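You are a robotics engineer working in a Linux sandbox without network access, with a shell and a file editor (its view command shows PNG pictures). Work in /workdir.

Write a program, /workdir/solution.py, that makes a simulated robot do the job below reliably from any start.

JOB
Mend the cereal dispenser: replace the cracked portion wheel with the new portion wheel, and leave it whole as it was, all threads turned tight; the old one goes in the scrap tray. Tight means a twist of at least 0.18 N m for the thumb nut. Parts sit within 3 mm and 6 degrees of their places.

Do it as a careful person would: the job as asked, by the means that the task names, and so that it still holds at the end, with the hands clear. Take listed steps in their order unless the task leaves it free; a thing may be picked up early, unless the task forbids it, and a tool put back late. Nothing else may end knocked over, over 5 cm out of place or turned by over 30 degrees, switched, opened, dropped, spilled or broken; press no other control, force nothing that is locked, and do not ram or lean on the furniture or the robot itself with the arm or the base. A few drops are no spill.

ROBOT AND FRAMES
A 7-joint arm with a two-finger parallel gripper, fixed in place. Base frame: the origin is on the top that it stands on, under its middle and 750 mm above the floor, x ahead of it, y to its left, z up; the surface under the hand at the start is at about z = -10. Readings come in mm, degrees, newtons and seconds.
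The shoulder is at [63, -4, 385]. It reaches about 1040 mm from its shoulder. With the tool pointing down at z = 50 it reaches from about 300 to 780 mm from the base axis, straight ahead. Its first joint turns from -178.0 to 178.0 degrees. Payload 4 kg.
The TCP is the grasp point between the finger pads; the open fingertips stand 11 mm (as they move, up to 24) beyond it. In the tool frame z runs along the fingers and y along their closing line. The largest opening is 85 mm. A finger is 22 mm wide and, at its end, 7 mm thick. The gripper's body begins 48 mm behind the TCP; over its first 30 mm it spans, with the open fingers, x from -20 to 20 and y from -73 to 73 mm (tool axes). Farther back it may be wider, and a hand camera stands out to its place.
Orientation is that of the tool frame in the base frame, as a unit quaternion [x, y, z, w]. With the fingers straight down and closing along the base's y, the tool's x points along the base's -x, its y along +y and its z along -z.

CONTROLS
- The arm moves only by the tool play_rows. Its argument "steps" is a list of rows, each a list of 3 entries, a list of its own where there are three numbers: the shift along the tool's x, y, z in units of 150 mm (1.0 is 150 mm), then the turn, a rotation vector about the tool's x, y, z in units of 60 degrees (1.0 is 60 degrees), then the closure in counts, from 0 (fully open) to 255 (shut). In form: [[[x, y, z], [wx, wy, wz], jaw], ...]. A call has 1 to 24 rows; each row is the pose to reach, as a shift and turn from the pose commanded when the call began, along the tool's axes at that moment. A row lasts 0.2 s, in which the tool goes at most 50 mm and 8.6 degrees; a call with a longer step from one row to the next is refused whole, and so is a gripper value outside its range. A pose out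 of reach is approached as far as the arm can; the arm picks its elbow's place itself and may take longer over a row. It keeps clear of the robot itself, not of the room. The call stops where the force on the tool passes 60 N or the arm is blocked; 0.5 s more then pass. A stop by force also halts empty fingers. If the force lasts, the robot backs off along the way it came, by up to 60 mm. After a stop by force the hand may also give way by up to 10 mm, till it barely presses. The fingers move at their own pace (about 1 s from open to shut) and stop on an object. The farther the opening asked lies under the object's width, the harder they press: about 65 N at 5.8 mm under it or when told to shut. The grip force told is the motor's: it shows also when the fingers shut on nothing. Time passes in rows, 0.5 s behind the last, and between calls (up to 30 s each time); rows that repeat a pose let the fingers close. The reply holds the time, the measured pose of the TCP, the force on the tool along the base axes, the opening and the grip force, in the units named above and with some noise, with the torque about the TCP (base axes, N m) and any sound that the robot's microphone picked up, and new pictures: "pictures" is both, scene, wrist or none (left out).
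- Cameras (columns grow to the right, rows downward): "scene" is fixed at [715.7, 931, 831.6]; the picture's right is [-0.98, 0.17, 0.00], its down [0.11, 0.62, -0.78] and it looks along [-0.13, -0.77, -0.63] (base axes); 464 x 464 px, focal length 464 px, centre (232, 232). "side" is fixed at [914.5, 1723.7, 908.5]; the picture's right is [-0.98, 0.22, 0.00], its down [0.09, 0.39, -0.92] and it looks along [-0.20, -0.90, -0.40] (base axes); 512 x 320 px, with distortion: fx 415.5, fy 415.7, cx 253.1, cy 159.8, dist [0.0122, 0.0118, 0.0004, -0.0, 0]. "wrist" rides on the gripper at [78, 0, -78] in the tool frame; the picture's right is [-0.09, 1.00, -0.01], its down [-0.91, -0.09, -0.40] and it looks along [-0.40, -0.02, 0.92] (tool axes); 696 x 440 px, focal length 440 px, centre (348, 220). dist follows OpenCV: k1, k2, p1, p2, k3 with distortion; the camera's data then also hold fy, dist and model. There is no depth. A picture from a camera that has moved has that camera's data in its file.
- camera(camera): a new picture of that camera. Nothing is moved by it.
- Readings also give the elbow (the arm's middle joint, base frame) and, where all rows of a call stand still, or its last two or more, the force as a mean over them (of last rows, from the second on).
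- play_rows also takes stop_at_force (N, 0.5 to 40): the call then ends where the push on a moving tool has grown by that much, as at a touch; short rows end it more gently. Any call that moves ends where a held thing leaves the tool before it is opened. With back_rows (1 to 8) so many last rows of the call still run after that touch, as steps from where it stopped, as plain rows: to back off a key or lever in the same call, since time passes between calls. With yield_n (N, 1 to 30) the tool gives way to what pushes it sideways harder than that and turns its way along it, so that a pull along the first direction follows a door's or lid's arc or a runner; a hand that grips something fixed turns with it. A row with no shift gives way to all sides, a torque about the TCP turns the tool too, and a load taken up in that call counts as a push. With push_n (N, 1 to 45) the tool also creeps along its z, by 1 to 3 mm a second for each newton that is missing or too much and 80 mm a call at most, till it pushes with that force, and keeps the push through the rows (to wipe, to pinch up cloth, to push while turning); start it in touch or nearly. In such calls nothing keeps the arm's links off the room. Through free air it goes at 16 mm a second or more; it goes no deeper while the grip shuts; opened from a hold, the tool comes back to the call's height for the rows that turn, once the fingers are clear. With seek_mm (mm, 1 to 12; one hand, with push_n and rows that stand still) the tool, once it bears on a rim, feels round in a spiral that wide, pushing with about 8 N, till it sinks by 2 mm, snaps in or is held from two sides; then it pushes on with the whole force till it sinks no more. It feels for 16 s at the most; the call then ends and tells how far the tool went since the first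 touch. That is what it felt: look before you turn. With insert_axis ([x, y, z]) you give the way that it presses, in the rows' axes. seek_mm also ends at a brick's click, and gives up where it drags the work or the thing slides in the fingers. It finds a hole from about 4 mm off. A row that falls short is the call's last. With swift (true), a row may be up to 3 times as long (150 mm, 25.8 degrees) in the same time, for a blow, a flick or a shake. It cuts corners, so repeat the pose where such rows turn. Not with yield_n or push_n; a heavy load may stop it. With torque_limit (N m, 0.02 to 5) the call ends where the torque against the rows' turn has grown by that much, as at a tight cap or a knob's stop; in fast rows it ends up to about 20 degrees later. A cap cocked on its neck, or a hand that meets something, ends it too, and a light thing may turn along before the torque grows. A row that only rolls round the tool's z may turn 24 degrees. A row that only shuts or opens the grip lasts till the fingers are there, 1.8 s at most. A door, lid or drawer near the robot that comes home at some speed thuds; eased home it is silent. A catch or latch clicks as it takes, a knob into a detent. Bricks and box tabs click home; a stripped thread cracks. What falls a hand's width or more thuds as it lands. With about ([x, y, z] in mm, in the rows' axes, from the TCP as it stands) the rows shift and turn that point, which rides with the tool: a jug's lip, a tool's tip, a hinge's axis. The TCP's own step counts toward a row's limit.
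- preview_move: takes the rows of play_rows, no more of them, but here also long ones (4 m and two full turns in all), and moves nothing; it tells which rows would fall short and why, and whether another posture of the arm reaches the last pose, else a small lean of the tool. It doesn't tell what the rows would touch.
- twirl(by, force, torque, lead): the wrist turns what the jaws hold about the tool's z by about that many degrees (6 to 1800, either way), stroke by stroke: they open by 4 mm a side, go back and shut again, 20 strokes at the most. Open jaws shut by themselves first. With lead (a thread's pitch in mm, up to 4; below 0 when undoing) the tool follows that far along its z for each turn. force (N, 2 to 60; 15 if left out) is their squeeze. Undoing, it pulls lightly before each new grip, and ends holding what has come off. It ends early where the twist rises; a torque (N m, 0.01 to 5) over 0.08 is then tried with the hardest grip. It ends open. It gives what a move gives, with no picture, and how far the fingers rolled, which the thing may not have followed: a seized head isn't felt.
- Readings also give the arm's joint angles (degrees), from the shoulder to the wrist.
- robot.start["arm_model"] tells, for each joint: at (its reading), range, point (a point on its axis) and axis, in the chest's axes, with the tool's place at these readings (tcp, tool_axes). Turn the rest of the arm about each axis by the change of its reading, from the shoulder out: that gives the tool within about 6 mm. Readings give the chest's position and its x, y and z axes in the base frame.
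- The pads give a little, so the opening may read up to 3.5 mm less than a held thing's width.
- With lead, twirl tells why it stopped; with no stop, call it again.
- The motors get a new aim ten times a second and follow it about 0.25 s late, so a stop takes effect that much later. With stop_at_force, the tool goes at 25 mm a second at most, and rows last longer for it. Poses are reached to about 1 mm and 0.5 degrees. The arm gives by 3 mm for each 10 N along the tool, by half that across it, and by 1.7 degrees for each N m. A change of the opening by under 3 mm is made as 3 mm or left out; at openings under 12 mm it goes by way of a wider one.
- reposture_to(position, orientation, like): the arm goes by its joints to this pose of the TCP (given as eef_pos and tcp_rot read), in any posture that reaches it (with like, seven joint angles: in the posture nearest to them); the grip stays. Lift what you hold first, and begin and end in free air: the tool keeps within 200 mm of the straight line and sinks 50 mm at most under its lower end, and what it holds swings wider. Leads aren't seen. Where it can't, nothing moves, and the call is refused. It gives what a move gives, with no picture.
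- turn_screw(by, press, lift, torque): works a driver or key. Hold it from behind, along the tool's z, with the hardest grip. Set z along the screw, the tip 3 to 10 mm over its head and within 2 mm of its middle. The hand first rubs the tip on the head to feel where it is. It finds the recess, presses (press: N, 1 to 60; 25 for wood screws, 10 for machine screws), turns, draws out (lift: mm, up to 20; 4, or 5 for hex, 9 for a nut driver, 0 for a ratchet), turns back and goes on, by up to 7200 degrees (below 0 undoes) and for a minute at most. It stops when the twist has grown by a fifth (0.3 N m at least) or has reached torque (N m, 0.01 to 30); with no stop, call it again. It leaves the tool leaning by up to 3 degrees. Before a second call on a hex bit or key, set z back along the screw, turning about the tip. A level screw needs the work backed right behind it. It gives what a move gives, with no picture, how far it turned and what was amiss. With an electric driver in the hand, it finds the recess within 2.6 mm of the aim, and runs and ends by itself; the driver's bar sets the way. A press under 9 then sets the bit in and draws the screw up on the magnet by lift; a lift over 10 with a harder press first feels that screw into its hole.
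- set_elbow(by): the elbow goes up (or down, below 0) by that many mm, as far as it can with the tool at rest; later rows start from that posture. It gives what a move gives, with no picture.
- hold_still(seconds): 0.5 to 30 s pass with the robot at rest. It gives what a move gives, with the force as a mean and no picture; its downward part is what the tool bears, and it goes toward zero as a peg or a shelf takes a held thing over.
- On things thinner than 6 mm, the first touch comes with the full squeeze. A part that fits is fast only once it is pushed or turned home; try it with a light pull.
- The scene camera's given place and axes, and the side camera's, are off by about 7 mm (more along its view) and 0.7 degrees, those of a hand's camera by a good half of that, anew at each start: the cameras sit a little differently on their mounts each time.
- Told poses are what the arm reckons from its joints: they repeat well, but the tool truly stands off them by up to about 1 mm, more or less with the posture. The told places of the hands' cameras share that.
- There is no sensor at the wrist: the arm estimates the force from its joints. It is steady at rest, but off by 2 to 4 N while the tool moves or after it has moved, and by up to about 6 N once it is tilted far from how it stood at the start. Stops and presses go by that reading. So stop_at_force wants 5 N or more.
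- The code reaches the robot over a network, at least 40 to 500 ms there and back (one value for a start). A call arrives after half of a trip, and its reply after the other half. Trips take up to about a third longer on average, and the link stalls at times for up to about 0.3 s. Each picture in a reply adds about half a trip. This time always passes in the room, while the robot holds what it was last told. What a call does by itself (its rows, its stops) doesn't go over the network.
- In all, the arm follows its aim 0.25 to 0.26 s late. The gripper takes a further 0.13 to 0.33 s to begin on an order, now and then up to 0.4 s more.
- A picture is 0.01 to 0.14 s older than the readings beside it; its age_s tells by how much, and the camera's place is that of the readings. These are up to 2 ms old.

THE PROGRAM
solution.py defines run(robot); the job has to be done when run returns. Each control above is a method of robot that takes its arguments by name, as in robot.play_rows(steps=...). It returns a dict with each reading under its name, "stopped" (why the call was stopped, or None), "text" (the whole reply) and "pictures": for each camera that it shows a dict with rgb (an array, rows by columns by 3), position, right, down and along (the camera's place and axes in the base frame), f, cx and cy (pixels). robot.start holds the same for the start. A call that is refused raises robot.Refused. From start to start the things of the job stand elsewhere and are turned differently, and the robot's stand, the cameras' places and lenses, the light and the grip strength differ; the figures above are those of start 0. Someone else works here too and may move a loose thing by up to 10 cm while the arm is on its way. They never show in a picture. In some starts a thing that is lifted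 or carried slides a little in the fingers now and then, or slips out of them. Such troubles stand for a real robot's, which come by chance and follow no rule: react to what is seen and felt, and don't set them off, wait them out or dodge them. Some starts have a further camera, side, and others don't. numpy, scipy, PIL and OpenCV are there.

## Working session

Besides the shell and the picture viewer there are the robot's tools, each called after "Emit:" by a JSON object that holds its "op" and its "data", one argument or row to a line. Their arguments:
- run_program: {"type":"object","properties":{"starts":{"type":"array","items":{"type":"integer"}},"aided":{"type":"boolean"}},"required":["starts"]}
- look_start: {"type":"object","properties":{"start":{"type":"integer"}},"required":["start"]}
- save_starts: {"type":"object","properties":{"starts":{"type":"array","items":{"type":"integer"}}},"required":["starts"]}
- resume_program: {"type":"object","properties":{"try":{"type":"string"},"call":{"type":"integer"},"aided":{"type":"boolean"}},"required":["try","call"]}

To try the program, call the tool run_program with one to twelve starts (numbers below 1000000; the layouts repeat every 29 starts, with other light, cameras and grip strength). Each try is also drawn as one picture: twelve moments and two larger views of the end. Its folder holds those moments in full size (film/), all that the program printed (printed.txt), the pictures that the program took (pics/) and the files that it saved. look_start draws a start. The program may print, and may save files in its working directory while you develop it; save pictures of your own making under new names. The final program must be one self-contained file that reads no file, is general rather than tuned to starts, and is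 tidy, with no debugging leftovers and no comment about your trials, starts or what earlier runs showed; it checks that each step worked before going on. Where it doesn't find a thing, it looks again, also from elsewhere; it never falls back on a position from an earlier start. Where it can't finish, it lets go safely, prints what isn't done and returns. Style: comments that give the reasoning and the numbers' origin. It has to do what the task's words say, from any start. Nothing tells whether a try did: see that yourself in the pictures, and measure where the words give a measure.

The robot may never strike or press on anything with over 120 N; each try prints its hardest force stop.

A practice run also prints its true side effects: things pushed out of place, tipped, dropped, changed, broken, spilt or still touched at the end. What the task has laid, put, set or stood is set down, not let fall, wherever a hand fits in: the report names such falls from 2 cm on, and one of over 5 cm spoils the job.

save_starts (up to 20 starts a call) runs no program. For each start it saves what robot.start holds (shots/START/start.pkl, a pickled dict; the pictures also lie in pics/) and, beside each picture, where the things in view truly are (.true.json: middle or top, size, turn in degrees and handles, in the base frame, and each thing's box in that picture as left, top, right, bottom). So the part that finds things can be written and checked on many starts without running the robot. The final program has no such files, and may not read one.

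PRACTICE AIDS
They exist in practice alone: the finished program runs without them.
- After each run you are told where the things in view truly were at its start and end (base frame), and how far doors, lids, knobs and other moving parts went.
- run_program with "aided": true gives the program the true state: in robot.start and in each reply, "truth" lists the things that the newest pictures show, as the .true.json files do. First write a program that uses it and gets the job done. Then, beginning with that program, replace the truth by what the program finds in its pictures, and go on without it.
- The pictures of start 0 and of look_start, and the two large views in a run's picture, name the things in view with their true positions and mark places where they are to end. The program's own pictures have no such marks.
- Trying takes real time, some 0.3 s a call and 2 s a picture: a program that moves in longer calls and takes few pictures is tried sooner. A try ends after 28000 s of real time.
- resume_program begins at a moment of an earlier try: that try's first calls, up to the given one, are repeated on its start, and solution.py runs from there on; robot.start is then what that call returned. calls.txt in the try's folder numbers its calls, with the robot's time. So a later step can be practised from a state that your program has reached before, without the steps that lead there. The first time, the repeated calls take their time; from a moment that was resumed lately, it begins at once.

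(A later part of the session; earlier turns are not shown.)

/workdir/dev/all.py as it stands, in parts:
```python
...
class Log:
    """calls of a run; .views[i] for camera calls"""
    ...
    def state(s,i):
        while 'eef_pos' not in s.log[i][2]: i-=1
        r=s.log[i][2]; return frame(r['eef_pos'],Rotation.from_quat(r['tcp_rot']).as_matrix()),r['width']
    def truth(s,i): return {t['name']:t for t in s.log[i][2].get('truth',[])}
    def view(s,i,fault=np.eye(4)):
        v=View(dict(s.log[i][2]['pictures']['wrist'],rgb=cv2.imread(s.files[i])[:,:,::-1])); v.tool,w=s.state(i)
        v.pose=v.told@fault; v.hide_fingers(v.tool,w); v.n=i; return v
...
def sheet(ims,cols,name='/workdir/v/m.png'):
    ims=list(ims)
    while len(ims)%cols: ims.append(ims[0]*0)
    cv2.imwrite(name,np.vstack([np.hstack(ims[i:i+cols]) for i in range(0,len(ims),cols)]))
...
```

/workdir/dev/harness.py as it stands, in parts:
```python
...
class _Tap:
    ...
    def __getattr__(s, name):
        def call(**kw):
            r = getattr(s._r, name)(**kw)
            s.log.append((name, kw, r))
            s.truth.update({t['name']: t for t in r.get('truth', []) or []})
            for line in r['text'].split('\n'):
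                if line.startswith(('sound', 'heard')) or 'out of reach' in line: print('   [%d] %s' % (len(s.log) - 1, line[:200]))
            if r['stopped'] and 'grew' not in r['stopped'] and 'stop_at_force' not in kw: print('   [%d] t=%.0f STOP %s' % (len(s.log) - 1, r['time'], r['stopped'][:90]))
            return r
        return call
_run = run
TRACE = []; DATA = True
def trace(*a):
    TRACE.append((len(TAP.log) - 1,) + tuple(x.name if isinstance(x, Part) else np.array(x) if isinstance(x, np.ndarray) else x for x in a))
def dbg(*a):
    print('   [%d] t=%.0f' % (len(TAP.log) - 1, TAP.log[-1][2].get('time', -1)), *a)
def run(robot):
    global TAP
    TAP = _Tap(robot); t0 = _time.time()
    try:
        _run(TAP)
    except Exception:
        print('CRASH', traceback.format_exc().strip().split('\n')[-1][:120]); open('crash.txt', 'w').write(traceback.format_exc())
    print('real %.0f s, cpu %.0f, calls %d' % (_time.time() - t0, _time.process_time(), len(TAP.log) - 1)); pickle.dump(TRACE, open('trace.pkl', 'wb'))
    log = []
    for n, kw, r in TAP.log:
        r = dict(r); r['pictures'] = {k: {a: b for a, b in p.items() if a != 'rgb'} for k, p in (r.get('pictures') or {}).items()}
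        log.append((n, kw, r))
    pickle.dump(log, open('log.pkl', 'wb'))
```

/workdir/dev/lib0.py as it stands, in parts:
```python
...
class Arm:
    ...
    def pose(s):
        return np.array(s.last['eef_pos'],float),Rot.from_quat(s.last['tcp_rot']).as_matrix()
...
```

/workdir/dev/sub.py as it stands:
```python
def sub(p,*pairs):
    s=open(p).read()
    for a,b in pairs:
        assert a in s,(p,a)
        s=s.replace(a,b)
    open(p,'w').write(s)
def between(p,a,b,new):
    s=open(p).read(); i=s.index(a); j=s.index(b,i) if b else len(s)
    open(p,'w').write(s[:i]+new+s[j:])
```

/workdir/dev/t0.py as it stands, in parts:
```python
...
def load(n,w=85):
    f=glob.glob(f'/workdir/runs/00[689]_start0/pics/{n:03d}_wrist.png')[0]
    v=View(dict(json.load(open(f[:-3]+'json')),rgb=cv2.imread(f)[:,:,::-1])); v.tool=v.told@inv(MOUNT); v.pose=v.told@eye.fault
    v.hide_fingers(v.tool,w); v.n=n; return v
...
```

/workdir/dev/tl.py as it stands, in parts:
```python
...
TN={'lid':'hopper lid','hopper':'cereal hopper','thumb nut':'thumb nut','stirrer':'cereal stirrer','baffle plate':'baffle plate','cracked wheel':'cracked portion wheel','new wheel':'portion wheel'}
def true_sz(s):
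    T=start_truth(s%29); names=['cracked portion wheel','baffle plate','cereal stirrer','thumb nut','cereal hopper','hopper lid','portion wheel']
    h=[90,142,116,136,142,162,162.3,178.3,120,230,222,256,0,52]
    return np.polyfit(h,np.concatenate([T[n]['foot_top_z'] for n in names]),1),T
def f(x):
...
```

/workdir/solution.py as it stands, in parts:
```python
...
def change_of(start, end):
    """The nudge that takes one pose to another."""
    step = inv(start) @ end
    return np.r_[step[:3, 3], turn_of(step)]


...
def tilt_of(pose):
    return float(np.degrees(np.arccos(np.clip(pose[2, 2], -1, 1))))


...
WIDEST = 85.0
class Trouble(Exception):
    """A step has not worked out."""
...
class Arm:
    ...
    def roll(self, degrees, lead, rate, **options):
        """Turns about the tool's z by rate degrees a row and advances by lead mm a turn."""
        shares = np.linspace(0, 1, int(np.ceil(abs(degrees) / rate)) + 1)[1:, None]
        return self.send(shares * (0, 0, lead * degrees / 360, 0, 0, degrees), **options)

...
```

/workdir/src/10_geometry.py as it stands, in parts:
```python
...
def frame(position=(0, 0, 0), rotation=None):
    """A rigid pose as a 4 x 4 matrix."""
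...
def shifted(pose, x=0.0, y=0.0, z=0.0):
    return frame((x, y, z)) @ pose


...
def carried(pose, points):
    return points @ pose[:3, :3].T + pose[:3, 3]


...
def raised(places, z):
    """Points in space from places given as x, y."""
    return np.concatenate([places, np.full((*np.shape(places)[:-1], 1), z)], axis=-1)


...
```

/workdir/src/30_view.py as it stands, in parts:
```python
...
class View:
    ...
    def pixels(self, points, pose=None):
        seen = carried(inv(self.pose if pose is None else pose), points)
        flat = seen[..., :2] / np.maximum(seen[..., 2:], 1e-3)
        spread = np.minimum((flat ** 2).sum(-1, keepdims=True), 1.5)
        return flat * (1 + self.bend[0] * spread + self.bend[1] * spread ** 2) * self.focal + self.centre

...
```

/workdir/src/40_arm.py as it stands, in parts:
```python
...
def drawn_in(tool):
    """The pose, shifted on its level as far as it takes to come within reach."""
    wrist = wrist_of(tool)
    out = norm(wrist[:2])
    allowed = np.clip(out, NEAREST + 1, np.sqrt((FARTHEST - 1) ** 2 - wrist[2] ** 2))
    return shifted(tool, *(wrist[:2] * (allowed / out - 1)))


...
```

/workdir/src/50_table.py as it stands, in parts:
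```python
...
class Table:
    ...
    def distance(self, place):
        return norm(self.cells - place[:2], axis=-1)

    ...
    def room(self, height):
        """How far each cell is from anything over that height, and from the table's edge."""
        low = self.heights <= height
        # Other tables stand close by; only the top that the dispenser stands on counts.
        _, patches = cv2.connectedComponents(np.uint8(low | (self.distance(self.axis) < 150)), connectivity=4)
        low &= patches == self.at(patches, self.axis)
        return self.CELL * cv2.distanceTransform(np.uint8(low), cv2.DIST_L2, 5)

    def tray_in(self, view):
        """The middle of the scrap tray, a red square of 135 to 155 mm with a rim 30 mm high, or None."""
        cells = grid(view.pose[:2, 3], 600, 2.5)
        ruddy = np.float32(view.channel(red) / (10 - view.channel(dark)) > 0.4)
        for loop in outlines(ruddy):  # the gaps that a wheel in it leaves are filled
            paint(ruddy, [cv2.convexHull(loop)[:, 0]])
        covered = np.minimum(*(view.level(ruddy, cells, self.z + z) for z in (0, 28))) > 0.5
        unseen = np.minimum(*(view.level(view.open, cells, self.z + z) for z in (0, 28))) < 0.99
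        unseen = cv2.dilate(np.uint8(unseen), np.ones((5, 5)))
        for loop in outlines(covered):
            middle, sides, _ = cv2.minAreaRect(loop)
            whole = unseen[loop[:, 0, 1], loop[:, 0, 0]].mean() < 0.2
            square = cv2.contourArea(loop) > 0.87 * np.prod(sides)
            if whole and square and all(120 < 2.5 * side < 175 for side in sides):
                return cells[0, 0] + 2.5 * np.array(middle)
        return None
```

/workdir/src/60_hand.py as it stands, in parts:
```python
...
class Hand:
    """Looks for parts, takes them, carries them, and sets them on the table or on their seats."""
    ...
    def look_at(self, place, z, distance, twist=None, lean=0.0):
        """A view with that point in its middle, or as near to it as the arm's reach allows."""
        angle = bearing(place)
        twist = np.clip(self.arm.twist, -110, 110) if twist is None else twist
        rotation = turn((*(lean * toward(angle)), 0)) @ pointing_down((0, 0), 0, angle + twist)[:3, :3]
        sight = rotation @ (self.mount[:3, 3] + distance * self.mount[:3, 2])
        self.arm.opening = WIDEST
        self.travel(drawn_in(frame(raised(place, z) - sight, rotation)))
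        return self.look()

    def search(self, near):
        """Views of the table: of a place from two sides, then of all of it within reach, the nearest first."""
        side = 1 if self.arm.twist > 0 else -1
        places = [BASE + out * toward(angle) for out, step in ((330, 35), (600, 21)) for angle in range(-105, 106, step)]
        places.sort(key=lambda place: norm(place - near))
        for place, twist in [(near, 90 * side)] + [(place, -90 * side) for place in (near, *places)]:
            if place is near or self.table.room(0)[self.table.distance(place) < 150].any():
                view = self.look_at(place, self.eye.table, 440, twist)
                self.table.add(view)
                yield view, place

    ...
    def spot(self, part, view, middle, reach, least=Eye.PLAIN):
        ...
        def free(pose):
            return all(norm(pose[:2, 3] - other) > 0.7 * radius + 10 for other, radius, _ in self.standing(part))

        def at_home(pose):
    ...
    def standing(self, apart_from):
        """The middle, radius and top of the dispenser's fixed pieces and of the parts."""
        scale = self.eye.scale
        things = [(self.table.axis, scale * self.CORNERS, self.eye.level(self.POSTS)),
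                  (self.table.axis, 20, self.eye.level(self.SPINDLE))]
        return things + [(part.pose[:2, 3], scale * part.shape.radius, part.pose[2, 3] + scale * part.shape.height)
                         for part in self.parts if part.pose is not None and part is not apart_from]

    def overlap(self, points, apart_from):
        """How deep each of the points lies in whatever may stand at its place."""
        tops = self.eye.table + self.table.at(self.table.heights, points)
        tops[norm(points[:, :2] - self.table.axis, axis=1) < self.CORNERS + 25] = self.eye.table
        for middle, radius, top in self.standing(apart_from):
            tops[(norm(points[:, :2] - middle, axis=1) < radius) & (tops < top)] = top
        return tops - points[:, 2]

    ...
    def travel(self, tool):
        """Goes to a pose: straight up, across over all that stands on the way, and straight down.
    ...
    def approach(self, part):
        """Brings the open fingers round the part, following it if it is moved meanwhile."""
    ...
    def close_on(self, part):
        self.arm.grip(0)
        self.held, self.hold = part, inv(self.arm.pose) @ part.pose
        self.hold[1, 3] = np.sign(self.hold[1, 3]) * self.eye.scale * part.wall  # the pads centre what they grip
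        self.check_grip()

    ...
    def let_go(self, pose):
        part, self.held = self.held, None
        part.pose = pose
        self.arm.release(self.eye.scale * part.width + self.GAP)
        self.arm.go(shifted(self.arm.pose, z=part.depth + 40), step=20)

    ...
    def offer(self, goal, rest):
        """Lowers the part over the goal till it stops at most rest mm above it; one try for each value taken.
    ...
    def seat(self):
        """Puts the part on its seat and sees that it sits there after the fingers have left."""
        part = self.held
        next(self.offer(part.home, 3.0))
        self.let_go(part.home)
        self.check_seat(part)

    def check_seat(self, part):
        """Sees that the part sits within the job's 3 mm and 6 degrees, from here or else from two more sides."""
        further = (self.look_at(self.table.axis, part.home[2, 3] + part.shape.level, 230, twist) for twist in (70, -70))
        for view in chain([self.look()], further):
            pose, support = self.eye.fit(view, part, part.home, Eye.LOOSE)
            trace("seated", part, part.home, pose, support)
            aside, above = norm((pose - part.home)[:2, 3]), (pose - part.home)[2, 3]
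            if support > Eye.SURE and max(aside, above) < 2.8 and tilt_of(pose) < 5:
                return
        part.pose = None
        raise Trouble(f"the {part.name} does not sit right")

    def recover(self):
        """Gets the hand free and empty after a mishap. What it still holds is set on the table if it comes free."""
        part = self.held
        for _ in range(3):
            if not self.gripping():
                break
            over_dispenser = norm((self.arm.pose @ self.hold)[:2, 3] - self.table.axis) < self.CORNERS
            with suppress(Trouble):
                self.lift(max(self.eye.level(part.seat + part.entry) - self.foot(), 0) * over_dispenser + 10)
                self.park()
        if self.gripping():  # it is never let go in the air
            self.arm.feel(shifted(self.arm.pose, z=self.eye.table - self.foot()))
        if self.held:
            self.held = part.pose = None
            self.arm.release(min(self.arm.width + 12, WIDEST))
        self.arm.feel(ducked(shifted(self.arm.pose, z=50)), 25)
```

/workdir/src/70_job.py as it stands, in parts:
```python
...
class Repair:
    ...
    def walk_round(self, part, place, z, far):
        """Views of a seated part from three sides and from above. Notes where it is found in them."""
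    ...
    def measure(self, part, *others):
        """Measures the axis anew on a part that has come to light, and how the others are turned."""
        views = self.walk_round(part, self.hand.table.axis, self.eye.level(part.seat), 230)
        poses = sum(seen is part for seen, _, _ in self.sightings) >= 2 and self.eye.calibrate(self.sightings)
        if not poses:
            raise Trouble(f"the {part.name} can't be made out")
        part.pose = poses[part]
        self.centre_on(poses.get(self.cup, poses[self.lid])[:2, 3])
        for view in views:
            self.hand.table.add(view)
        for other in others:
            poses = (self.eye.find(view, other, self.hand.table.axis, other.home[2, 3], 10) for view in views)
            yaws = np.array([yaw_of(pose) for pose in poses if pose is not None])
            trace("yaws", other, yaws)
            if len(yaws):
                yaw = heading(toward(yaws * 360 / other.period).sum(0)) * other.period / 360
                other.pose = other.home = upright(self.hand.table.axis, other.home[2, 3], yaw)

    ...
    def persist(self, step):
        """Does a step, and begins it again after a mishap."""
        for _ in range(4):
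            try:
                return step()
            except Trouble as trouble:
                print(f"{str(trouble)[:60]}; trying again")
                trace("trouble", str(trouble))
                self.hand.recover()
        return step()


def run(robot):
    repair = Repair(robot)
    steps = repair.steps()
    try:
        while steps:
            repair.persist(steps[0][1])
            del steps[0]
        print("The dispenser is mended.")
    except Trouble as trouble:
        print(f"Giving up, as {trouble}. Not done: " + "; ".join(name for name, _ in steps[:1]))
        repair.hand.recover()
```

```bash
cd /workdir && cat > /tmp/e1.py <<'EOF'
exec(open('/workdir/dev/sub.py').read())
sub('src/60_hand.py',
('''        next(self.offer(part.home, 3.0))
        self.let_go(part.home)
        self.check_seat(part)
''','''        next(self.offer(part.home, 3.0))
        self.let_go(part.home)
        for _ in range(4):
            turned = self.check_seat(part)
            if abs(turned) < 3.5:
                return
            # What runs free on the spindle may spin as the pads leave it. It is turned back where it sits.
            self.approach(part)
            self.close_on(part)
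            self.arm.roll(turned, 0, 3)
            self.let_go(part.home)
        raise Trouble(f"the {part.name} does not stay turned as it was")
'''),
('''from here or else from two more sides."""
''','''from here or else from two more sides.

        Gives the degrees by which it is turned about the spindle.
        """
'''),
('''tilt_of(pose) < 5:
                return
''','''tilt_of(pose) < 5:
                return change_of(part.home, pose)[5]
'''),
('min(self.arm.width + 12, WIDEST)','min(self.arm.width + self.GAP, WIDEST)'))
sub('src/70_job.py',
('''        views = self.walk_round(part, self.hand.table.axis''','''        self.sightings = [sighting for sighting in self.sightings if sighting[0] is not part]
        views = self.walk_round(part, self.hand.table.axis'''),
('''other.home[2, 3], 10) for view in views)''','''other.home[2, 3], 10, least=0.4) for view in views)'''),
('''                self.hand.recover()
''','''                with suppress(Trouble):
                    self.hand.recover()
'''),
('''        repair.hand.recover()
''','''        with suppress(Trouble):
            repair.hand.recover()
'''))
sub('dev/harness.py',
('''            r = getattr(s._r, name)(**kw)
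''','''            if name == 'play_rows' and DUE and len(kw['steps']) > 6:
                part = DUE.pop(); st = kw['steps']; k = int(RNG.integers(1, len(st) - 2)); w = s.log[-1][2].get('width', 30)
                jaw = int(255 * (1 - (part.width + 10) / 85))
                s._r.play_rows(steps=st[:k] + [[a, b, jaw] for a, b, _ in st[k:k + 3]])
                r = dict(s._r.play_rows(steps=[[[0, 0, 0], [0, 0, 0], jaw]] * 3))
                r = dict(s._r.play_rows(steps=[[[0, 0, 0], [0, 0, 0], 255]]), stopped='test drop of %s in row %d of %d' % (part.name, k, len(st)))
            else:
                r = getattr(s._r, name)(**kw)
'''),
('''_run = run
''','''_run = run
DUE = []; DROPS = {}; CARRIES = {}
_travel = Hand.travel
def _travel2(self, tool):
    if self.held and norm((tool - self.arm.pose)[:2, 3]) > 60:
        n = CARRIES[self.held.name] = CARRIES.get(self.held.name, 0) + 1
        if n in DROPS.get(self.held.name, ()): DUE.append(self.held)
    try: _travel(self, tool)
    finally: DUE.clear()
Hand.travel = _travel2
'''),
('''    global TAP
''','''    global TAP, RNG
    RNG = np.random.default_rng(int(robot.start['pictures']['wrist']['rgb'].sum()))
'''))
EOF
python3 /tmp/e1.py && cat > build.sh <<'EOF'
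#!/bin/bash
# dev build: sources + harness (+ optional extra line)
cat /workdir/src/*.py /workdir/dev/harness.py > /workdir/solution.py && echo "$1" >> /workdir/solution.py && python3 -m py_compile /workdir/solution.py && echo built
EOF
./build.sh "DROPS.update({'thumb nut': (1, 3), 'stirrer': (1, 3)})"
```

```text
built
```

Emit:
{"op": "run_program", "data": {
  "starts": [39,41,55,56,68,64],
  "aided": true
}}

```text
start 39: the program ran to its end; ended at 826 s after 337 calls; force stops 0; side effects: none; picture: runs/027_start39/film.png
truly, at the start (base frame, mm): portion wheel middle [400.0, 62.0, 23.0], turned -95.0 degrees; baffle plate middle [573.0, 111.0, 122.0], turned -145.0 degrees; cereal stirrer middle [560.0, 113.0, 148.0], turned -145.0 degrees; cereal hopper middle [568.0, 118.0, 171.0], turned -145.0 degrees; hopper lid middle [568.0, 118.0, 234.0], turned -145.0 degrees; thumb nut middle [568.0, 118.0, 166.0], turned -145.0 degrees; cracked portion wheel middle [568.0, 118.0, 112.0], turned -145.0 degrees; scrap top [436.0, -149.0, 1.0], turned -158.0 degrees
truly, at the end (base frame, mm): portion wheel middle [400.0, 62.0, 23.0], turned -95.0 degrees; baffle plate middle [573.0, 111.0, 122.0], turned -145.0 degrees; cereal stirrer middle [560.0, 113.0, 148.0], turned -145.0 degrees; cereal hopper middle [449.0, 309.0, 52.0], turned -176.0 degrees; hopper lid middle [611.0, 320.0, 14.0], turned -115.0 degrees; thumb nut middle [823.0, -38.0, 8.0], turned 10.0 degrees; cracked portion wheel middle [568.0, 118.0, 112.0], turned -145.0 degrees; scrap top [436.0, -149.0, 1.0], turned -158.0 degrees
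   [112] t=257 STOP test drop of thumb nut in row 5 of 17
the arm did not arrive: test drop of thumb nut in row 5 of 1; trying again
the thumb nut is nowhere to be seen; trying again
the thumb nut is nowhere to be seen; trying again
the thumb nut is nowhere to be seen; trying again
Giving up, as the thumb nut is nowhere to be seen. Not done: take off the thumb nut
real 732 s, cpu 89, calls 335

start 41: the program ran to its end; ended at 801 s after 304 calls; force stops 0; side effects: none; picture: runs/027_start41/film.png
truly, at the start (base frame, mm): portion wheel middle [458.0, 218.0, 17.0], turned 60.0 degrees; baffle plate middle [604.0, 324.0, 117.0], turned -129.0 degrees; cereal stirrer middle [591.0, 322.0, 143.0], turned -129.0 degrees; cereal hopper middle [598.0, 330.0, 166.0], turned -129.0 degrees; hopper lid middle [598.0, 330.0, 230.0], turned -129.0 degrees; thumb nut middle [598.0, 330.0, 161.0], turned -129.0 degrees; cracked portion wheel middle [598.0, 330.0, 107.0], turned -129.0 degrees; scrap top [621.0, -3.0, -5.0], turned -159.0 degrees
truly, at the end (base frame, mm): 
   [106] t=249 STOP test drop of thumb nut in row 9 of 21
the arm did not arrive: test drop of thumb nut in row 9 of 2; trying again
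   [136] t=311 STOP test drop of stirrer in row 2 of 21
the arm did not arrive: test drop of stirrer in row 2 of 21; trying again
the stirrer is nowhere to be seen; trying again
the stirrer is nowhere to be seen; trying again
the stirrer is nowhere to be seen; trying again
Giving up, as the stirrer is nowhere to be seen. Not done: take off the stirrer
real 817 s, cpu 189, calls 300

start 55: the program ran to its end; ended at 782 s after 337 calls; force stops 0; side effects: cd nut on the floor; picture: runs/027_start55/film.png
truly, at the start (base frame, mm): portion wheel middle [379.0, 80.0, 18.0], turned 70.0 degrees; baffle plate middle [560.0, 229.0, 114.0], turned -132.0 degrees; cereal stirrer middle [548.0, 228.0, 139.0], turned -132.0 degrees; cereal hopper middle [554.0, 235.0, 161.0], turned -132.0 degrees; hopper lid middle [554.0, 235.0, 223.0], turned -132.0 degrees; thumb nut middle [554.0, 235.0, 157.0], turned -132.0 degrees; cracked portion wheel middle [554.0, 235.0, 105.0], turned -132.0 degrees; scrap top [435.0, -99.0, -2.0], turned -127.0 degrees
truly, at the end (base frame, mm): portion wheel middle [379.0, 80.0, 18.0], turned 70.0 degrees; baffle plate middle [559.0, 230.0, 114.0], turned -132.0 degrees; cereal stirrer middle [547.0, 228.0, 139.0], turned -131.0 degrees; cereal hopper middle [359.0, 346.0, 46.0], turned -162.0 degrees; hopper lid middle [415.0, 490.0, 10.0], turned 154.0 degrees; thumb nut middle [1881.0, -1820.0, -731.0], turned 164.0 degrees; cracked portion wheel middle [554.0, 235.0, 105.0], turned -131.0 degrees; scrap top [435.0, -99.0, -2.0], turned -127.0 degrees; leaflet middle [11.0, -862.0, 123.0], turned -132.0 degrees; blueberry jar middle [-83.0, -624.0, 37.0], turned -132.0 degrees; caramel sauce bottle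 middle [-143.0, -691.0, 60.0], turned -132.0 degrees; cinnamon shaker middle [-157.0, -571.0, 36.0], turned -132.0 degrees; sugar shaker middle [-217.0, -638.0, 36.0], turned -132.0 degrees; caddy base middle [-52.0, -431.0, 19.0], turned -132.0 degrees
   [112] t=249 STOP test drop of thumb nut in row 17 of 21
the arm did not arrive: test drop of thumb nut in row 17 of ; trying again
the thumb nut is nowhere to be seen; trying again
the thumb nut is nowhere to be seen; trying again
the thumb nut is nowhere to be seen; trying again
Giving up, as the thumb nut is nowhere to be seen. Not done: take off the thumb nut
real 720 s, cpu 93, calls 335

start 56: the program ran to its end; ended at 680 s after 315 calls; force stops 0; side effects: none; picture: runs/027_start56/film.png
truly, at the start (base frame, mm): portion wheel middle [472.0, 248.0, 23.0], turned 123.0 degrees; baffle plate middle [286.0, 310.0, 119.0], turned 7.0 degrees; cereal stirrer middle [297.0, 303.0, 144.0], turned 7.0 degrees; cereal hopper middle [287.0, 302.0, 166.0], turned 7.0 degrees; hopper lid middle [287.0, 302.0, 228.0], turned 7.0 degrees; thumb nut middle [287.0, 302.0, 161.0], turned 7.0 degrees; cracked portion wheel middle [287.0, 302.0, 109.0], turned 7.0 degrees; scrap top [680.0, 358.0, 2.0], turned 7.0 degrees; leaflet middle [-12.0, 527.0, 121.0], turned 16.0 degrees
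truly, at the end (base frame, mm): 
   [11] t=17 STOP stopped in row 10: the arm was blocked (arm near the robot's body); the commanded pose is 
the arm did not arrive: stopped in row 10: the arm was block; trying again
   [113] t=232 STOP test drop of thumb nut in row 7 of 10
the arm did not arrive: test drop of thumb nut in row 7 of 1; trying again
   [143] t=288 STOP test drop of stirrer in row 6 of 16
the arm did not arrive: test drop of stirrer in row 6 of 16; trying again
the fingers do not get round the stirrer; trying again
the fingers do not get round the stirrer; trying again
the fingers do not get round the stirrer; trying again
Giving up, as the fingers do not get round the stirrer. Not done: take off the stirrer
real 613 s, cpu 68, calls 311

start 68: the program ran to its end; ended at 1176 s after 429 calls; force stops 0; side effects: none; picture: runs/027_start68/film.png
truly, at the start (base frame, mm): portion wheel middle [400.0, 62.0, 23.0], turned -95.0 degrees; baffle plate middle [573.0, 111.0, 122.0], turned -145.0 degrees; cereal stirrer middle [560.0, 113.0, 148.0], turned -145.0 degrees; cereal hopper middle [568.0, 118.0, 171.0], turned -145.0 degrees; hopper lid middle [568.0, 118.0, 234.0], turned -145.0 degrees; thumb nut middle [568.0, 118.0, 166.0], turned -145.0 degrees; cracked portion wheel middle [568.0, 118.0, 112.0], turned -145.0 degrees; scrap top [436.0, -149.0, 1.0], turned -158.0 degrees
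truly, at the end (base frame, mm): portion wheel middle [568.0, 119.0, 112.0], turned -145.0 degrees; baffle plate middle [572.0, 111.0, 122.0], turned -145.0 degrees; cereal stirrer middle [619.0, -111.0, 20.0], turned -65.0 degrees; cereal hopper middle [524.0, 339.0, 52.0], turned -126.0 degrees; hopper lid middle [663.0, -106.0, 14.0], turned -168.0 degrees; thumb nut middle [444.0, -331.0, 5.0], turned -105.0 degrees; cracked portion wheel middle [437.0, -148.0, 27.0], turned 57.0 degrees; scrap top [436.0, -149.0, 1.0], turned -158.0 degrees
   [112] t=287 STOP test drop of thumb nut in row 18 of 21
the arm did not arrive: test drop of thumb nut in row 18 of ; trying again
   [140] t=356 STOP test drop of stirrer in row 5 of 17
the arm did not arrive: test drop of stirrer in row 5 of 17; trying again
   [255] t=620 STOP test drop of stirrer in row 10 of 21
the arm did not arrive: test drop of stirrer in row 10 of 21; trying again
the stirrer is nowhere to be seen; trying again
the stirrer is nowhere to be seen; trying again
the stirrer is nowhere to be seen; trying again
Giving up, as the stirrer is nowhere to be seen. Not done: put on the stirrer
real 1077 s, cpu 172, calls 423

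start 64: the program ran to its end; ended at 522 s after 213 calls; force stops 1, the hardest at 63 N; side effects: topping caddy leaflet was pushed out of place; topping caddy leaflet is still touched; picture: runs/027_start64/film.png
truly, at the start (base frame, mm): portion wheel middle [434.0, 166.0, 26.0], turned -161.0 degrees; baffle plate middle [431.0, 339.0, 130.0], turned -121.0 degrees; cereal stirrer middle [418.0, 334.0, 156.0], turned -121.0 degrees; cereal hopper middle [423.0, 343.0, 180.0], turned -121.0 degrees; hopper lid middle [423.0, 343.0, 246.0], turned -121.0 degrees; thumb nut middle [423.0, 343.0, 175.0], turned -121.0 degrees; cracked portion wheel middle [423.0, 343.0, 119.0], turned -121.0 degrees; scrap top [337.0, -15.0, 3.0], turned -121.0 degrees
truly, at the end (base frame, mm): portion wheel middle [434.0, 166.0, 26.0], turned -161.0 degrees; baffle plate middle [430.0, 339.0, 130.0], turned -121.0 degrees; cereal stirrer middle [418.0, 334.0, 156.0], turned -121.0 degrees; cereal hopper middle [270.0, 515.0, 56.0], turned -161.0 degrees; hopper lid middle [614.0, 193.0, 17.0], turned -153.0 degrees; thumb nut middle [618.0, 274.0, 11.0], turned 172.0 degrees; cracked portion wheel middle [423.0, 343.0, 119.0], turned -121.0 degrees; scrap top [337.0, -15.0, 3.0], turned -121.0 degrees; leaflet middle [53.0, -787.0, 146.0], turned -123.0 degrees; blueberry jar middle [-46.0, -618.0, 40.0], turned -121.0 degrees; caramel sauce bottle middle [-92.0, -695.0, 67.0], turned -121.0 degrees; caddy base middle [-50.0, -422.0, 22.0], turned -121.0 degrees
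   [112] t=262 STOP test drop of thumb nut in row 4 of 21
the arm did not arrive: test drop of thumb nut in row 4 of 2; trying again
   [180] t=448 STOP stopped in row 3: the force on the tool passed its limit at 63 N (the readings are from af
the arm did not arrive: stopped in row 3: the force on the t; trying again
the fingers do not get round the thumb nut; trying again
   [208] t=517 STOP stopped in row 1: the arm was blocked; the commanded pose is now the measured one
the arm did not arrive: stopped in row 1: the arm was blocke; trying again
   [210] t=521 STOP stopped in row 7: the held thing left the tool; the commanded pose is now the measured one
Giving up, as the arm did not arrive: stopped in row 7: the held thing left the tool; the commanded pose is now the measured one. Not done: take off the thumb nut
real 468 s, cpu 32, calls 211
```

```bash
cd /workdir && cat > dev/slips.py <<'EOF'
exec(open('/workdir/dev/tl.py').read().split("if __name")[0])
import os
n=0
for d in sorted(glob.glob('/workdir/runs/%s_*'%sys.argv[1])):
    try: L=Log(os.path.basename(d)); TR=pickle.load(open(d+'/trace.pkl','rb'))
    except Exception: continue
    G=[t for t in TR if t[1]=='gripped']; n+=len(G)
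    for i,(nm,kw,r) in enumerate(L.log):
        if 'left the tool' in (r.get('stopped') or '') or 'thud' in r.get('text',''):
            g=[t for t in G if t[0]<i]
            if not g: continue
            g=g[-1]; p,w=L.state(i); p0,w0=L.state(g[0])
            print(d[-11:],i,g[2],'dt %.1f'%(r['time']-L.log[g[0]][2]['time']),'from',p0[:3,3].round(),'at',p[:3,3].round(),'w',w,'grip %.0f'%L.log[g[0]][2]['grasp_force'],(r['stopped'] or '')[:30],'thud' in r['text'])
print(n)
EOF
python3 dev/slips.py '0[12][0-69]'; python3 dev/tl.py 027_start64 112 212 -t | cut -c1-150 | head -50; python3 dev/tl.py 027_start64 176 183 | cut -c1-150
```

```text
019_start39 328 thumb nut dt 246.9 from [ 588. -246.   24.] at [568. 119. 207.] w 26.0 grip 41 stopped in row 5: the held thi False
019_start41 306 cracked wheel dt 2.4 from [621.  -6.  48.] at [621.  -6. 169.] w 0.0 grip 54 stopped in row 4: the held thi False
023_start41 315 lid dt 2.9 from [363.  33.  32.] at [362.  33. 256.] w 0.0 grip 53 stopped in row 6: the held thi True
023_start44 193 baffle plate dt 2.7 from [ 611. -150.   21.] at [ 612. -151.  197.] w 14.7 grip 71 stopped in row 5: the held thi False
025_start59 162 stirrer dt 64.5 from [456. 158. 162.] at [556. 465. 320.] w 84.9 grip 66  True
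026_start68 24 lid dt 4.9 from [568. 118. 258.] at [ 660. -100.  268.] w 0.0 grip 51 stopped in row 10: the held th True
438
027_start64 [ 1.04 -1.01]
    112 trouble the arm did not arrive: test drop of thumb nut in row 4 of 21
138 PIC 175_ TRUE cross divide 116 -246 foot 5 y-108 t0
151 PIC 190_ TRUE cross divide 116 -246 foot 5 y-108 t0
    180 trouble the arm did not arrive: stopped in row 3: the force on the tool passed its limit at 63 N (the readings are from after the stop); the c
    185 met (300.5 -748.4 81.3 y-43.4 t160.0) (301.3 -749.0 196.8 y-43.4 t160.1)
    185 trouble the fingers do not get round the thumb nut
    191 met (266.3 -681.6 200.5 y-72.6 t180.0) (268.0 -682.1 228.3 y-72.5 t179.9)
    197 met (93.6 -713.6 187.0 y-86.7 t180.0) (99.3 -713.8 211.3 y-86.4 t179.5)
200 PIC 244_ TRUE cross divide 116 -246 foot 5 y-108 t0
    203 met (155.4 -707.9 187.0 y-81.6 t180.0) (151.3 -711.4 230.2 y-81.9 t178.8)
204 PIC 249_ TRUE leaflet 39 -772 foot -1 y-123 t9
    208 trouble the arm did not arrive: stopped in row 1: the arm was blocked; the commanded pose is now the measured one
027_start64 [ 1.04 -1.01]
176 PIC 218_ 
177 t441 10 3.4 -591.3 312.9 tw-79 w 85.1 g0 F2 -0 -0 Tz 0.19 
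178 PIC 220_ 
179 t447 21 268.9 -691.4 221.6 tw1 w 84.1 g0 F-5 -3 30 Tz 0.27  leaflet 110 -842 foot -1 y-123 t12
180 t448 3 274.8 -686.8 212.5 tw1 w 85.7 g1 F-0 3 1 Tz 0.03 row 3: the force on the tool  leaflet 110 -839 foot -1 y-127 t11
    180 trouble the arm did not arrive: stopped in row 3: the force on the tool passed its limit at 63 N (the readings are from after the stop); the c
181 t449 1 stop_a=25 274.7 -687.4 213.8 tw1 w 86.0 g1 F-1 3 2 Tz 0.21  leaflet 109 -839 foot -1 y-127 t10
182 t453 14 299.6 -749.2 294.8 tw28 w 55.3 g0 F-0 -1 -1 Tz -0.08  leaflet 76 -799 foot -1 y-134 t0
183 t458 21 stop_a=7.0 301.0 -747.6 201.5 tw29 w 55.3 g0 F1 1 -0 Tz 0.04 
```

```bash
cd /workdir && for a in "39 113 150" "41 107 170" "56 114 170" "68 113 280"; do set -- $a; python3 dev/tl.py 027_start$1 $2 $3 -t | grep -E "thumb nut [0-9-]+ |cereal stirr|start|trouble" | cut -c1-170 | head -12; done; python3 dev/tl.py 027_start56 1 14 | cut -c1-170
```

```text
027_start39 [ 0.99 -2.79]
027_start41 [ 1.   -9.01]
    136 trouble the arm did not arrive: test drop of stirrer in row 2 of 21
027_start56 [ 0.96 -2.29]
    143 trouble the arm did not arrive: test drop of stirrer in row 6 of 16
027_start68 [ 0.99 -2.79]
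    140 trouble the arm did not arrive: test drop of stirrer in row 5 of 17
    255 trouble the arm did not arrive: test drop of stirrer in row 10 of 21
027_start56 [ 0.96 -2.29]
1 t1 1 106.2 426.9 431.7 tw96 w 85.1 g0 F0 0 0 Tz 0.01 
2 t2 2 106.5 426.7 429.8 tw96 w 85.1 g0 F0 1 -0 Tz 0.07 
3 t5 6 259.2 300.4 420.7 tw104 w 85.1 g0 F1 1 -1 Tz 0.0 
4 PIC 004_ 
    4 guess [300 290] (295.5 297.8 197.8 y0.0 t0.0) 0.741
5 t7 5 321.7 273.0 349.0 tw95 w 85.1 g0 F0 1 -0 Tz 0.06 
6 PIC 007_ 
    6 walk lid (289.6 298.8 197.3 y0.0 t0.0) 0.879
7 t10 13 289.6 296.6 325.9 tw-0 w 85.1 g0 F0 1 0 Tz 0.06 
8 PIC 009_ 
    8 walk lid (281.4 295.5 199.5 y0.0 t0.0) 0.764
9 t14 13 336.6 269.5 344.7 tw-83 w 85.1 g0 F1 1 0 Tz -0.04 
10 PIC 012_ 
    10 walk lid (278.3 309.3 202.5 y0.0 t0.0) 0.937
11 t17 11 282.6 319.2 346.1 tw-45 w 85.1 g0 F1 -0 -2 Tz -0.15 row 10: the arm was blocked (
    11 trouble the arm did not arrive: stopped in row 10: the arm was blocked (arm near the robot's body); the commanded pose is now the measured one
12 t20 12 stop_a=25 283.4 318.4 395.7 tw-45 w 85.1 g0 F0 1 -2 Tz -0.21 
13 t21 1 282.9 318.8 400.4 tw-45 w 85.1 g0 F0 -1 -3 Tz -0.22 
14 t22 3 282.7 319.1 430.5 tw-45 w 85.1 g0 F2 0 -1 Tz 0.01 
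```

```bash
cd /workdir && cat > dev/dropped.py <<'EOF'
exec(open('/workdir/dev/tl.py').read().split("if __name")[0])
import os
ims=[]
for d in sorted(glob.glob('/workdir/runs/%s_*'%sys.argv[1])):
    L=Log(os.path.basename(d))
    for i,(nm,kw,r) in enumerate(L.log):
        s=r.get('stopped') or ''
        if s.startswith('test drop'):
            name=TN[s[13:s.index(' in row')]]
            for j in range(i+1,len(L.log)):
                t=L.truth(j).get(name)
                if t and j in L.files:
                    print(d[-11:],i,name,'tool',L.state(i)[0][:3,3].round(),'->',j,t['centre'],'tilt',t.get('tilt'),t.get('foot_top_z'))
                    v=L.view(j); c=v.pixels(np.array(t['centre'],float)); im=cv2.getRectSubPix(cv2.imread(L.files[j]),(130,130),tuple(map(float,c)))
                    im=cv2.resize(im,None,fx=1.6,fy=1.6); cv2.putText(im,'%s %d'%(d[-2:],j),(3,12),0,.4,(0,255,255)); ims.append(im); break
            else: print(d[-11:],i,name,'not in truth')
sheet(ims,6)
EOF
python3 dev/dropped.py 027; python3 - <<'EOF'
import pickle,glob
l=pickle.load(open(glob.glob('/workdir/runs/027_start41/log.pkl')[0],'rb'))
for j in range(107,150):
    if l[j][0]=='camera': print(j,[t['name'] for t in l[j][2].get('truth',[])])
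EOF
```

```text
027_start39 112 thumb nut tool [ 612. -115.  219.] -> 118 [823.0, -38.0, 8.0] tilt 180 [0.0, 16.0]
027_start41 106 thumb nut tool [619. 127. 306.] -> 112 [820.0, 89.0, -1.0] tilt 180 [-9.0, 7.0]
027_start41 136 cereal stirrer not in truth
027_start55 112 thumb nut tool [ 426. -296.  295.] -> 118 [1881.0, -1820.0, -731.0] tilt 86 [-753.0, -710.0]
027_start56 113 thumb nut not in truth
027_start56 143 cereal stirrer not in truth
027_start64 112 thumb nut tool [503. 205. 229.] -> 118 [618.0, 274.0, 11.0] tilt 25 [-6.0, 27.0]
027_start68 112 thumb nut tool [ 430. -336.   85.] -> 118 [410.0, -289.0, 5.0] tilt 180 [-3.0, 13.0]
027_start68 140 cereal stirrer tool [ 622. -110.  224.] -> 146 [608.0, -54.0, 7.0] tilt 0 [-3.0, 17.0]
027_start68 255 cereal stirrer tool [619. -71. 224.] -> 261 [619.0, -111.0, 20.0] tilt 0 [10.0, 30.0]
112 ['portion wheel', 'baffle plate', 'cereal stirrer', 'cereal hopper', 'hopper lid', 'thumb nut', 'cracked portion wheel', 'scrap', 'scrap tray']
115 ['portion wheel', 'baffle plate', 'cereal stirrer', 'cereal hopper', 'hopper lid', 'thumb nut', 'cracked portion wheel', 'scrap', 'scrap tray']
117 ['portion wheel', 'baffle plate', 'cereal stirrer', 'cereal hopper', 'hopper lid', 'thumb nut', 'cracked portion wheel', 'scrap', 'scrap tray', 'leaflet']
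119 ['portion wheel', 'baffle plate', 'cereal stirrer', 'cereal hopper', 'hopper lid', 'thumb nut', 'cracked portion wheel', 'scrap', 'scrap tray', 'leaflet']
122 ['portion wheel', 'baffle plate', 'cereal stirrer', 'cereal hopper', 'hopper lid', 'thumb nut', 'cracked portion wheel', 'scrap', 'scrap tray', 'leaflet']
142 []
145 []
147 []
149 []
```

```bash
cd /workdir && cat > dev/slides.py <<'EOF'
exec(open('/workdir/dev/tl.py').read().split("if __name")[0])
import os,collections
N=collections.Counter()
for d in sorted(glob.glob('/workdir/runs/%s_*'%sys.argv[1])):
    try: L=Log(os.path.basename(d)); TR=pickle.load(open(d+'/trace.pkl','rb'))
    except Exception: continue
    out=[]
    for t in TR:
        if t[1]=='hold' and t[5]>.55:
            N[t[2]]+=1; c=change_of(t[3],t[4])
            if norm(c[:3])>3.2 or norm(c[3:5])>3.5: out.append('%s@%d hold %s'%(t[2][:6],t[0],c.round()))
        if t[1]=='down' and len(t)>4 and abs(t[3][2,3]-t[4])>2.5: out.append('%s@%d down %.0f'%(t[2][:6],t[0],t[3][2,3]-t[4]))
        if t[1]=='trouble' and ('between' in t[2] or 'left the' in t[2]):
            g=[x for x in TR if x[1]=='gripped' and x[0]<=t[0]][-1]
            out.append('OUT %s@%d +%d calls dz %.0f'%(g[2][:6],t[0],t[0]-g[0],L.state(t[0])[0][2,3]-L.state(g[0])[0][2,3]))
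    if out: print(d[-11:],'; '.join(out[:5]))
print(N)
EOF
python3 dev/slides.py '02[0-6]'; python3 dev/slides.py 019
```

```text
023_start37 OUT stirre@242 +19 calls dz -8
023_start41 OUT lid@317 +4 calls dz 251
023_start44 hopper@37 down 3; OUT baffle@193 +2 calls dz 175
023_start46 cracke@161 down 3
023_start47 OUT lid@25 +3 calls dz -188
024_start50 lid@25 down -3
024_start53 lid@25 down -3; OUT cracke@169 +19 calls dz -85
024_start54 thumb @109 down 4
025_start49 hopper@301 hold [-0.  1. -4.  0.  0.  0.]
025_start55 cracke@166 hold [-0. -0. -9. -0.  0. -7.]
025_start56 hopper@87 hold [ 1. -1. -8. -0. -0.  0.]; hopper@331 hold [ 2.  0. -3. -0. -0. -0.]
025_start57 thumb @109 down 4; thumb @226 hold [ 0. -0. -0. -3. -7. -1.]; thumb @234 hold [-1.  0.  1.  2.  4.  0.]
026_start61 hopper@37 down 3
026_start62 OUT thumb @293 +73 calls dz 76
026_start63 hopper@285 hold [-1. -0. -5. -0.  0. -0.]
026_start68 OUT lid@24 +2 calls dz 10; OUT lid@39 +1 calls dz 8; cracke@192 down -3
Counter({'stirrer': 35, 'thumb nut': 35, 'hopper': 35, 'new wheel': 34, 'baffle plate': 34, 'lid': 31, 'cracked wheel': 1})
019_start40 thumb @96 down 5
019_start41 cracke@229 down -4; OUT cracke@306 +2 calls dz 121; cracke@323 down -4; cracke@402 down -4
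Counter({'new wheel': 4, 'baffle plate': 4, 'stirrer': 3, 'thumb nut': 3, 'hopper': 2, 'lid': 2})
```

View /workdir/v/m.png

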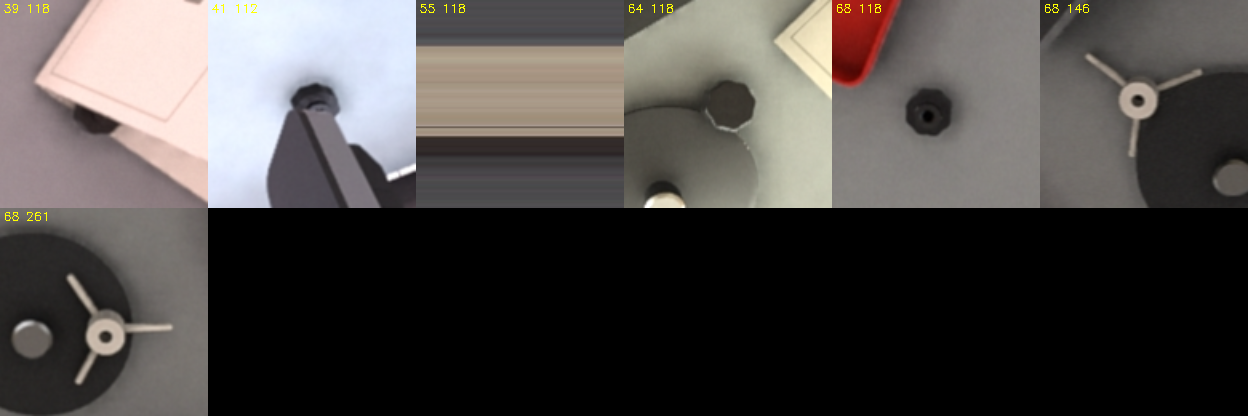

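```bash
cd /workdir && cat > /tmp/e2.py <<'EOF'
exec(open('/workdir/dev/sub.py').read())
sub('src/60_hand.py',
('''        self.arm.opening = WIDEST
        self.travel(drawn_in(frame(raised(place, z) - sight, rotation)))
''','''        tool = drawn_in(frame(raised(place, z) - sight, rotation))
        while self.table and self.overlap(carried(tool, self.UNDERSIDE), None).max() > 0:
            tool = drawn_in(shifted(tool, z=20))
        self.arm.opening = WIDEST
        self.travel(tool)
'''),
("or as near to it as the arm's reach allows.","or as near to that as reach and room allow."),
('''            return all(norm(pose[:2, 3] - other) > 0.7 * radius + 10 for other, radius, _ in self.standing(part))
''','''            return (self.table.bare_near(pose[:2, 3], part.shape.radius + 60) and
                    all(norm(pose[:2, 3] - other) > 0.7 * radius + 10 for other, radius, _ in self.standing(part)))
'''),
("self.table.room(0)[self.table.distance(place) < 150].any()","self.table.bare_near(place, 150)"))
sub('src/50_table.py',
('''    def tray_in(self''','''    def bare_near(self, place, reach):
        return self.room(0)[self.distance(place) < reach].any()

    def tray_in(self'''))
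EOF
python3 /tmp/e2.py && ./build.sh "DROPS.update({'lid': (1,), 'hopper': (1,), 'baffle plate': (1,), 'cracked wheel': (1,), 'new wheel': (1,)})" && python3 dev/tl.py 027_start56 143 175 | cut -c1-150; python3 dev/tl.py 026_start62 293 312 | cut -c1-150;  python3 dev/tl.py 026_start68 33 41 | cut -c1-150
```

```text
built
027_start56 [ 0.96 -2.29]
143 t288 16 505.8 200.7 219.6 tw-1 w 0.0 g32 F1 1 -2 Tz -0.02 f stirrer in row 6 of 16
    143 trouble the arm did not arrive: test drop of stirrer in row 6 of 16
144 t289 1 505.7 200.7 219.6 tw-1 w 0.0 g32 F0 2 -2 Tz -0.03 
145 t291 1 506.1 201.0 219.7 tw-1 w 1.9 g0 F-1 1 -0 Tz -0.06 
146 t292 1 506.1 201.0 219.7 tw-1 w 21.8 g0 F-0 1 -1 Tz -0.05 
147 t295 12 stop_a=25 505.8 201.7 270.0 tw-1 w 21.8 g0 F1 1 -1 Tz -0.12 
148 t300 17 546.0 118.8 325.9 tw-79 w 85.1 g0 F1 1 -0 Tz -0.18 
149 PIC 184_ 
150 t305 15 662.7 126.3 196.2 tw-0 w 85.1 g0 F1 2 -1 Tz -0.04 
151 PIC 186_ 
152 t308 8 628.8 113.5 81.1 tw-0 w 45.1 g0 F1 0 -1 Tz -0.04 
153 PIC 189_ 
    153 hover stirrer None 0.8
154 t313 20 638.6 23.0 325.6 tw-81 w 85.1 g0 F1 2 -2 Tz -0.04 
155 PIC 191_ 
156 t318 17 660.3 130.8 196.1 tw-0 w 85.1 g0 F1 2 -1 Tz -0.02 
157 PIC 193_ 
158 t322 8 627.6 114.0 79.4 tw-0 w 45.1 g0 F2 1 -1 Tz -0.04 
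159 PIC 195_ 
    159 hover stirrer None 0.8
160 t327 20 637.4 22.2 326.0 tw-81 w 85.1 g0 F1 0 -1 Tz -0.1 
161 PIC 198_ 
162 t332 17 660.6 131.4 196.1 tw-1 w 85.1 g0 F2 1 -0 Tz 0.04 
163 PIC 200_ 
164 t335 8 628.2 114.4 81.4 tw-0 w 45.1 g0 F2 1 0 Tz 0.01 
165 PIC 202_ 
    165 hover stirrer None 0.8
166 t341 20 636.8 21.7 325.4 tw-81 w 85.1 g0 F1 2 -2 Tz -0.08 
167 PIC 204_ 
168 t346 17 660.9 131.0 196.5 tw-0 w 85.1 g0 F2 2 -2 Tz 0.0 
169 PIC 207_ 
170 t349 8 627.6 114.7 80.7 tw-0 w 45.1 g0 F2 0 -1 Tz -0.03 
171 PIC 209_ 
    171 hover stirrer None 0.8
172 t354 20 638.1 21.4 325.5 tw-81 w 85.1 g0 F2 1 -2 Tz -0.13 
173 PIC 211_ 
174 t360 17 661.6 134.7 191.7 tw-0 w 85.1 g0 F1 2 -2 Tz -0.09 
175 PIC 213_ 
026_start62 [ 0.99 -4.6 ]
293 t677 1 476.1 376.7 99.5 tw-27 w 0.0 g31 F0 -1 -0 Tz -0.01 
    293 trouble the hopper is not between the fingers
294 t678 1 476.1 376.7 99.5 tw-27 w 0.0 g32 F0 -1 -0 Tz -0.02 
295 t679 1 476.1 376.7 99.5 tw-27 w 2.0 g0 F0 -1 -0 Tz -0.01 
296 t681 1 476.1 376.7 99.4 tw-27 w 12.0 g0 F0 -1 -0 Tz -0.01 
297 t684 12 stop_a=25 476.1 376.9 150.2 tw-27 w 12.0 g0 F-0 0 -2 Tz -0.14 
298 t688 14 528.3 301.5 320.8 tw-81 w 84.8 g0 F-0 1 -1 Tz -0.21 
299 PIC 346_ 
300 t693 19 445.0 508.8 215.7 tw1 w 84.8 g0 F0 -1 -2 Tz -0.16 
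301 t695 6 stop_a=7.0 445.7 509.3 191.4 tw1 w 84.8 g0 F1 0 -1 Tz 0.06 
302 PIC 349_ 
303 t698 8 462.8 439.4 169.1 tw-3 w 26.0 g0 F0 -0 0 Tz -0.14 
304 PIC 351_ 
    304 hover hopper 0.234 1.21
305 t700 3 462.4 440.4 137.8 tw-2 w 26.0 g0 F1 -1 -1 Tz -0.11 
306 t703 9 stop_a=7.0 462.7 439.3 98.3 tw-2 w 26.0 g0 F-0 0 1 Tz -0.21 
307 PIC 354_ 
308 t706 1 463.0 440.2 99.3 tw-2 w 5.3 g37 F0 0 1 Tz -0.34 
    308 gripped hopper (418.9 483.5 -4.2 y-0.0 t0.1)
309 t707 2 stop_a=25 462.9 440.4 107.1 tw-2 w 5.3 g37 F0 1 -1 Tz -0.31 
310 t711 17 694.9 269.7 294.1 tw22 w 5.3 g37 F-1 -1 -2 Tz -0.13 
311 t714 11 stop_a=7.0 695.0 270.5 247.1 tw22 w 5.3 g37 F0 -0 -2 Tz 0.08 
312 PIC 360_ 
    312 hold hopper (650.7 313.7 143.7 y0.0 t0.2) (650.9 313.4 142.9 y0.0 t0.2) 1.06
026_start68 [ 0.99 -2.79]
33 t73 8 661.3 -90.7 93.0 tw8 w 48.4 g0 F1 -1 1 Tz 0.13 
34 PIC 044_ 
    34 hover lid 0.518 0.955
35 t75 3 661.0 -89.4 60.5 tw8 w 48.4 g0 F-3 -1 -0 Tz 0.08 
36 t78 6 stop_a=7.0 661.6 -91.1 37.9 tw8 w 48.4 g0 F-0 0 2 Tz -0.11 
37 PIC 048_ 
38 t80 1 661.7 -90.9 38.4 tw8 w 25.1 g51 F-1 0 3 Tz -0.15 
    38 gripped lid (661.5 -90.7 -2.7 y0.0 t0.0)
39 t82 2 stop_a=25 661.4 -90.8 46.5 tw8 w 25.7 g0 F-0 -0 1 Tz -0.18 
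    39 trouble the lid is not between the fingers
40 t84 1 661.3 -90.9 46.3 tw8 w 25.7 g0 F-1 0 2 Tz -0.11 
41 t85 1 661.3 -90.9 46.3 tw8 w 28.8 g0 F-1 -0 1 Tz -0.1 
```

```bash
cd /workdir && cat dev/pics.py && python3 dev/pics.py 027_start56 149 151 153 && python3 dev/tl.py 026_start68 41 56 | cut -c1-150
```

```text
"""pics.py run i j k ... : contact sheet"""
exec(open('/workdir/dev/all.py').read())
L=Log(sys.argv[1]); ids=[min(L.idx,key=lambda j:abs(j-int(a))) for a in sys.argv[2:]]
sc=1 if len(ids)<=4 else .66 if len(ids)<=9 else .5
sheet([overlay(L.view(i),text='%d'%i,sc=sc) for i in ids],2 if len(ids)<=4 else 3 if len(ids)<=9 else 4)
026_start68 [ 0.99 -2.79]
41 t85 1 661.3 -90.9 46.3 tw8 w 28.8 g0 F-1 -0 1 Tz -0.1 
42 t87 1 661.3 -90.9 46.3 tw8 w 37.5 g0 F-1 -0 2 Tz -0.1 
43 t90 12 stop_a=25 661.5 -90.1 96.4 tw8 w 37.5 g0 F0 -2 -1 Tz -0.22 
44 t95 18 686.8 -9.3 329.8 tw82 w 85.2 g0 F-0 -0 0 Tz 0.0 
45 PIC 059_ 
46 t100 17 690.9 -105.6 199.1 tw1 w 85.2 g0 F2 0 4 Tz 0.06 
47 PIC 062_ 
48 t104 8 660.2 -91.6 93.4 tw9 w 48.4 g0 F-1 -2 2 Tz 0.08 
49 PIC 064_ 
    49 hover lid 0.528 0.948
50 t106 3 660.7 -91.1 61.0 tw9 w 48.4 g0 F2 -0 3 Tz 0.12 
51 t108 6 stop_a=7.0 660.8 -90.4 37.3 tw8 w 48.4 g0 F2 0 1 Tz 0.09 
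52 PIC 068_ 
53 t111 1 660.6 -90.4 37.6 tw8 w 25.1 g51 F2 0 1 Tz 0.01 
    53 gripped lid (661.0 -90.7 -2.6 y-0.0 t0.0)
54 t113 2 stop_a=25 660.8 -90.2 46.0 tw9 w 25.1 g51 F3 -0 -1 Tz -0.17 
55 t115 7 659.9 -100.2 97.0 tw-0 w 25.1 g51 F-0 3 -1 Tz 0.04 
56 t119 15 stop_a=7.0 659.9 -99.8 37.7 tw-1 w 25.1 g51 F1 -0 1 Tz 0.03 row 15: the force on the tool
    56 down lid (660.2 -100.1 -2.5 y-10.2 t0.1) -2.93
```

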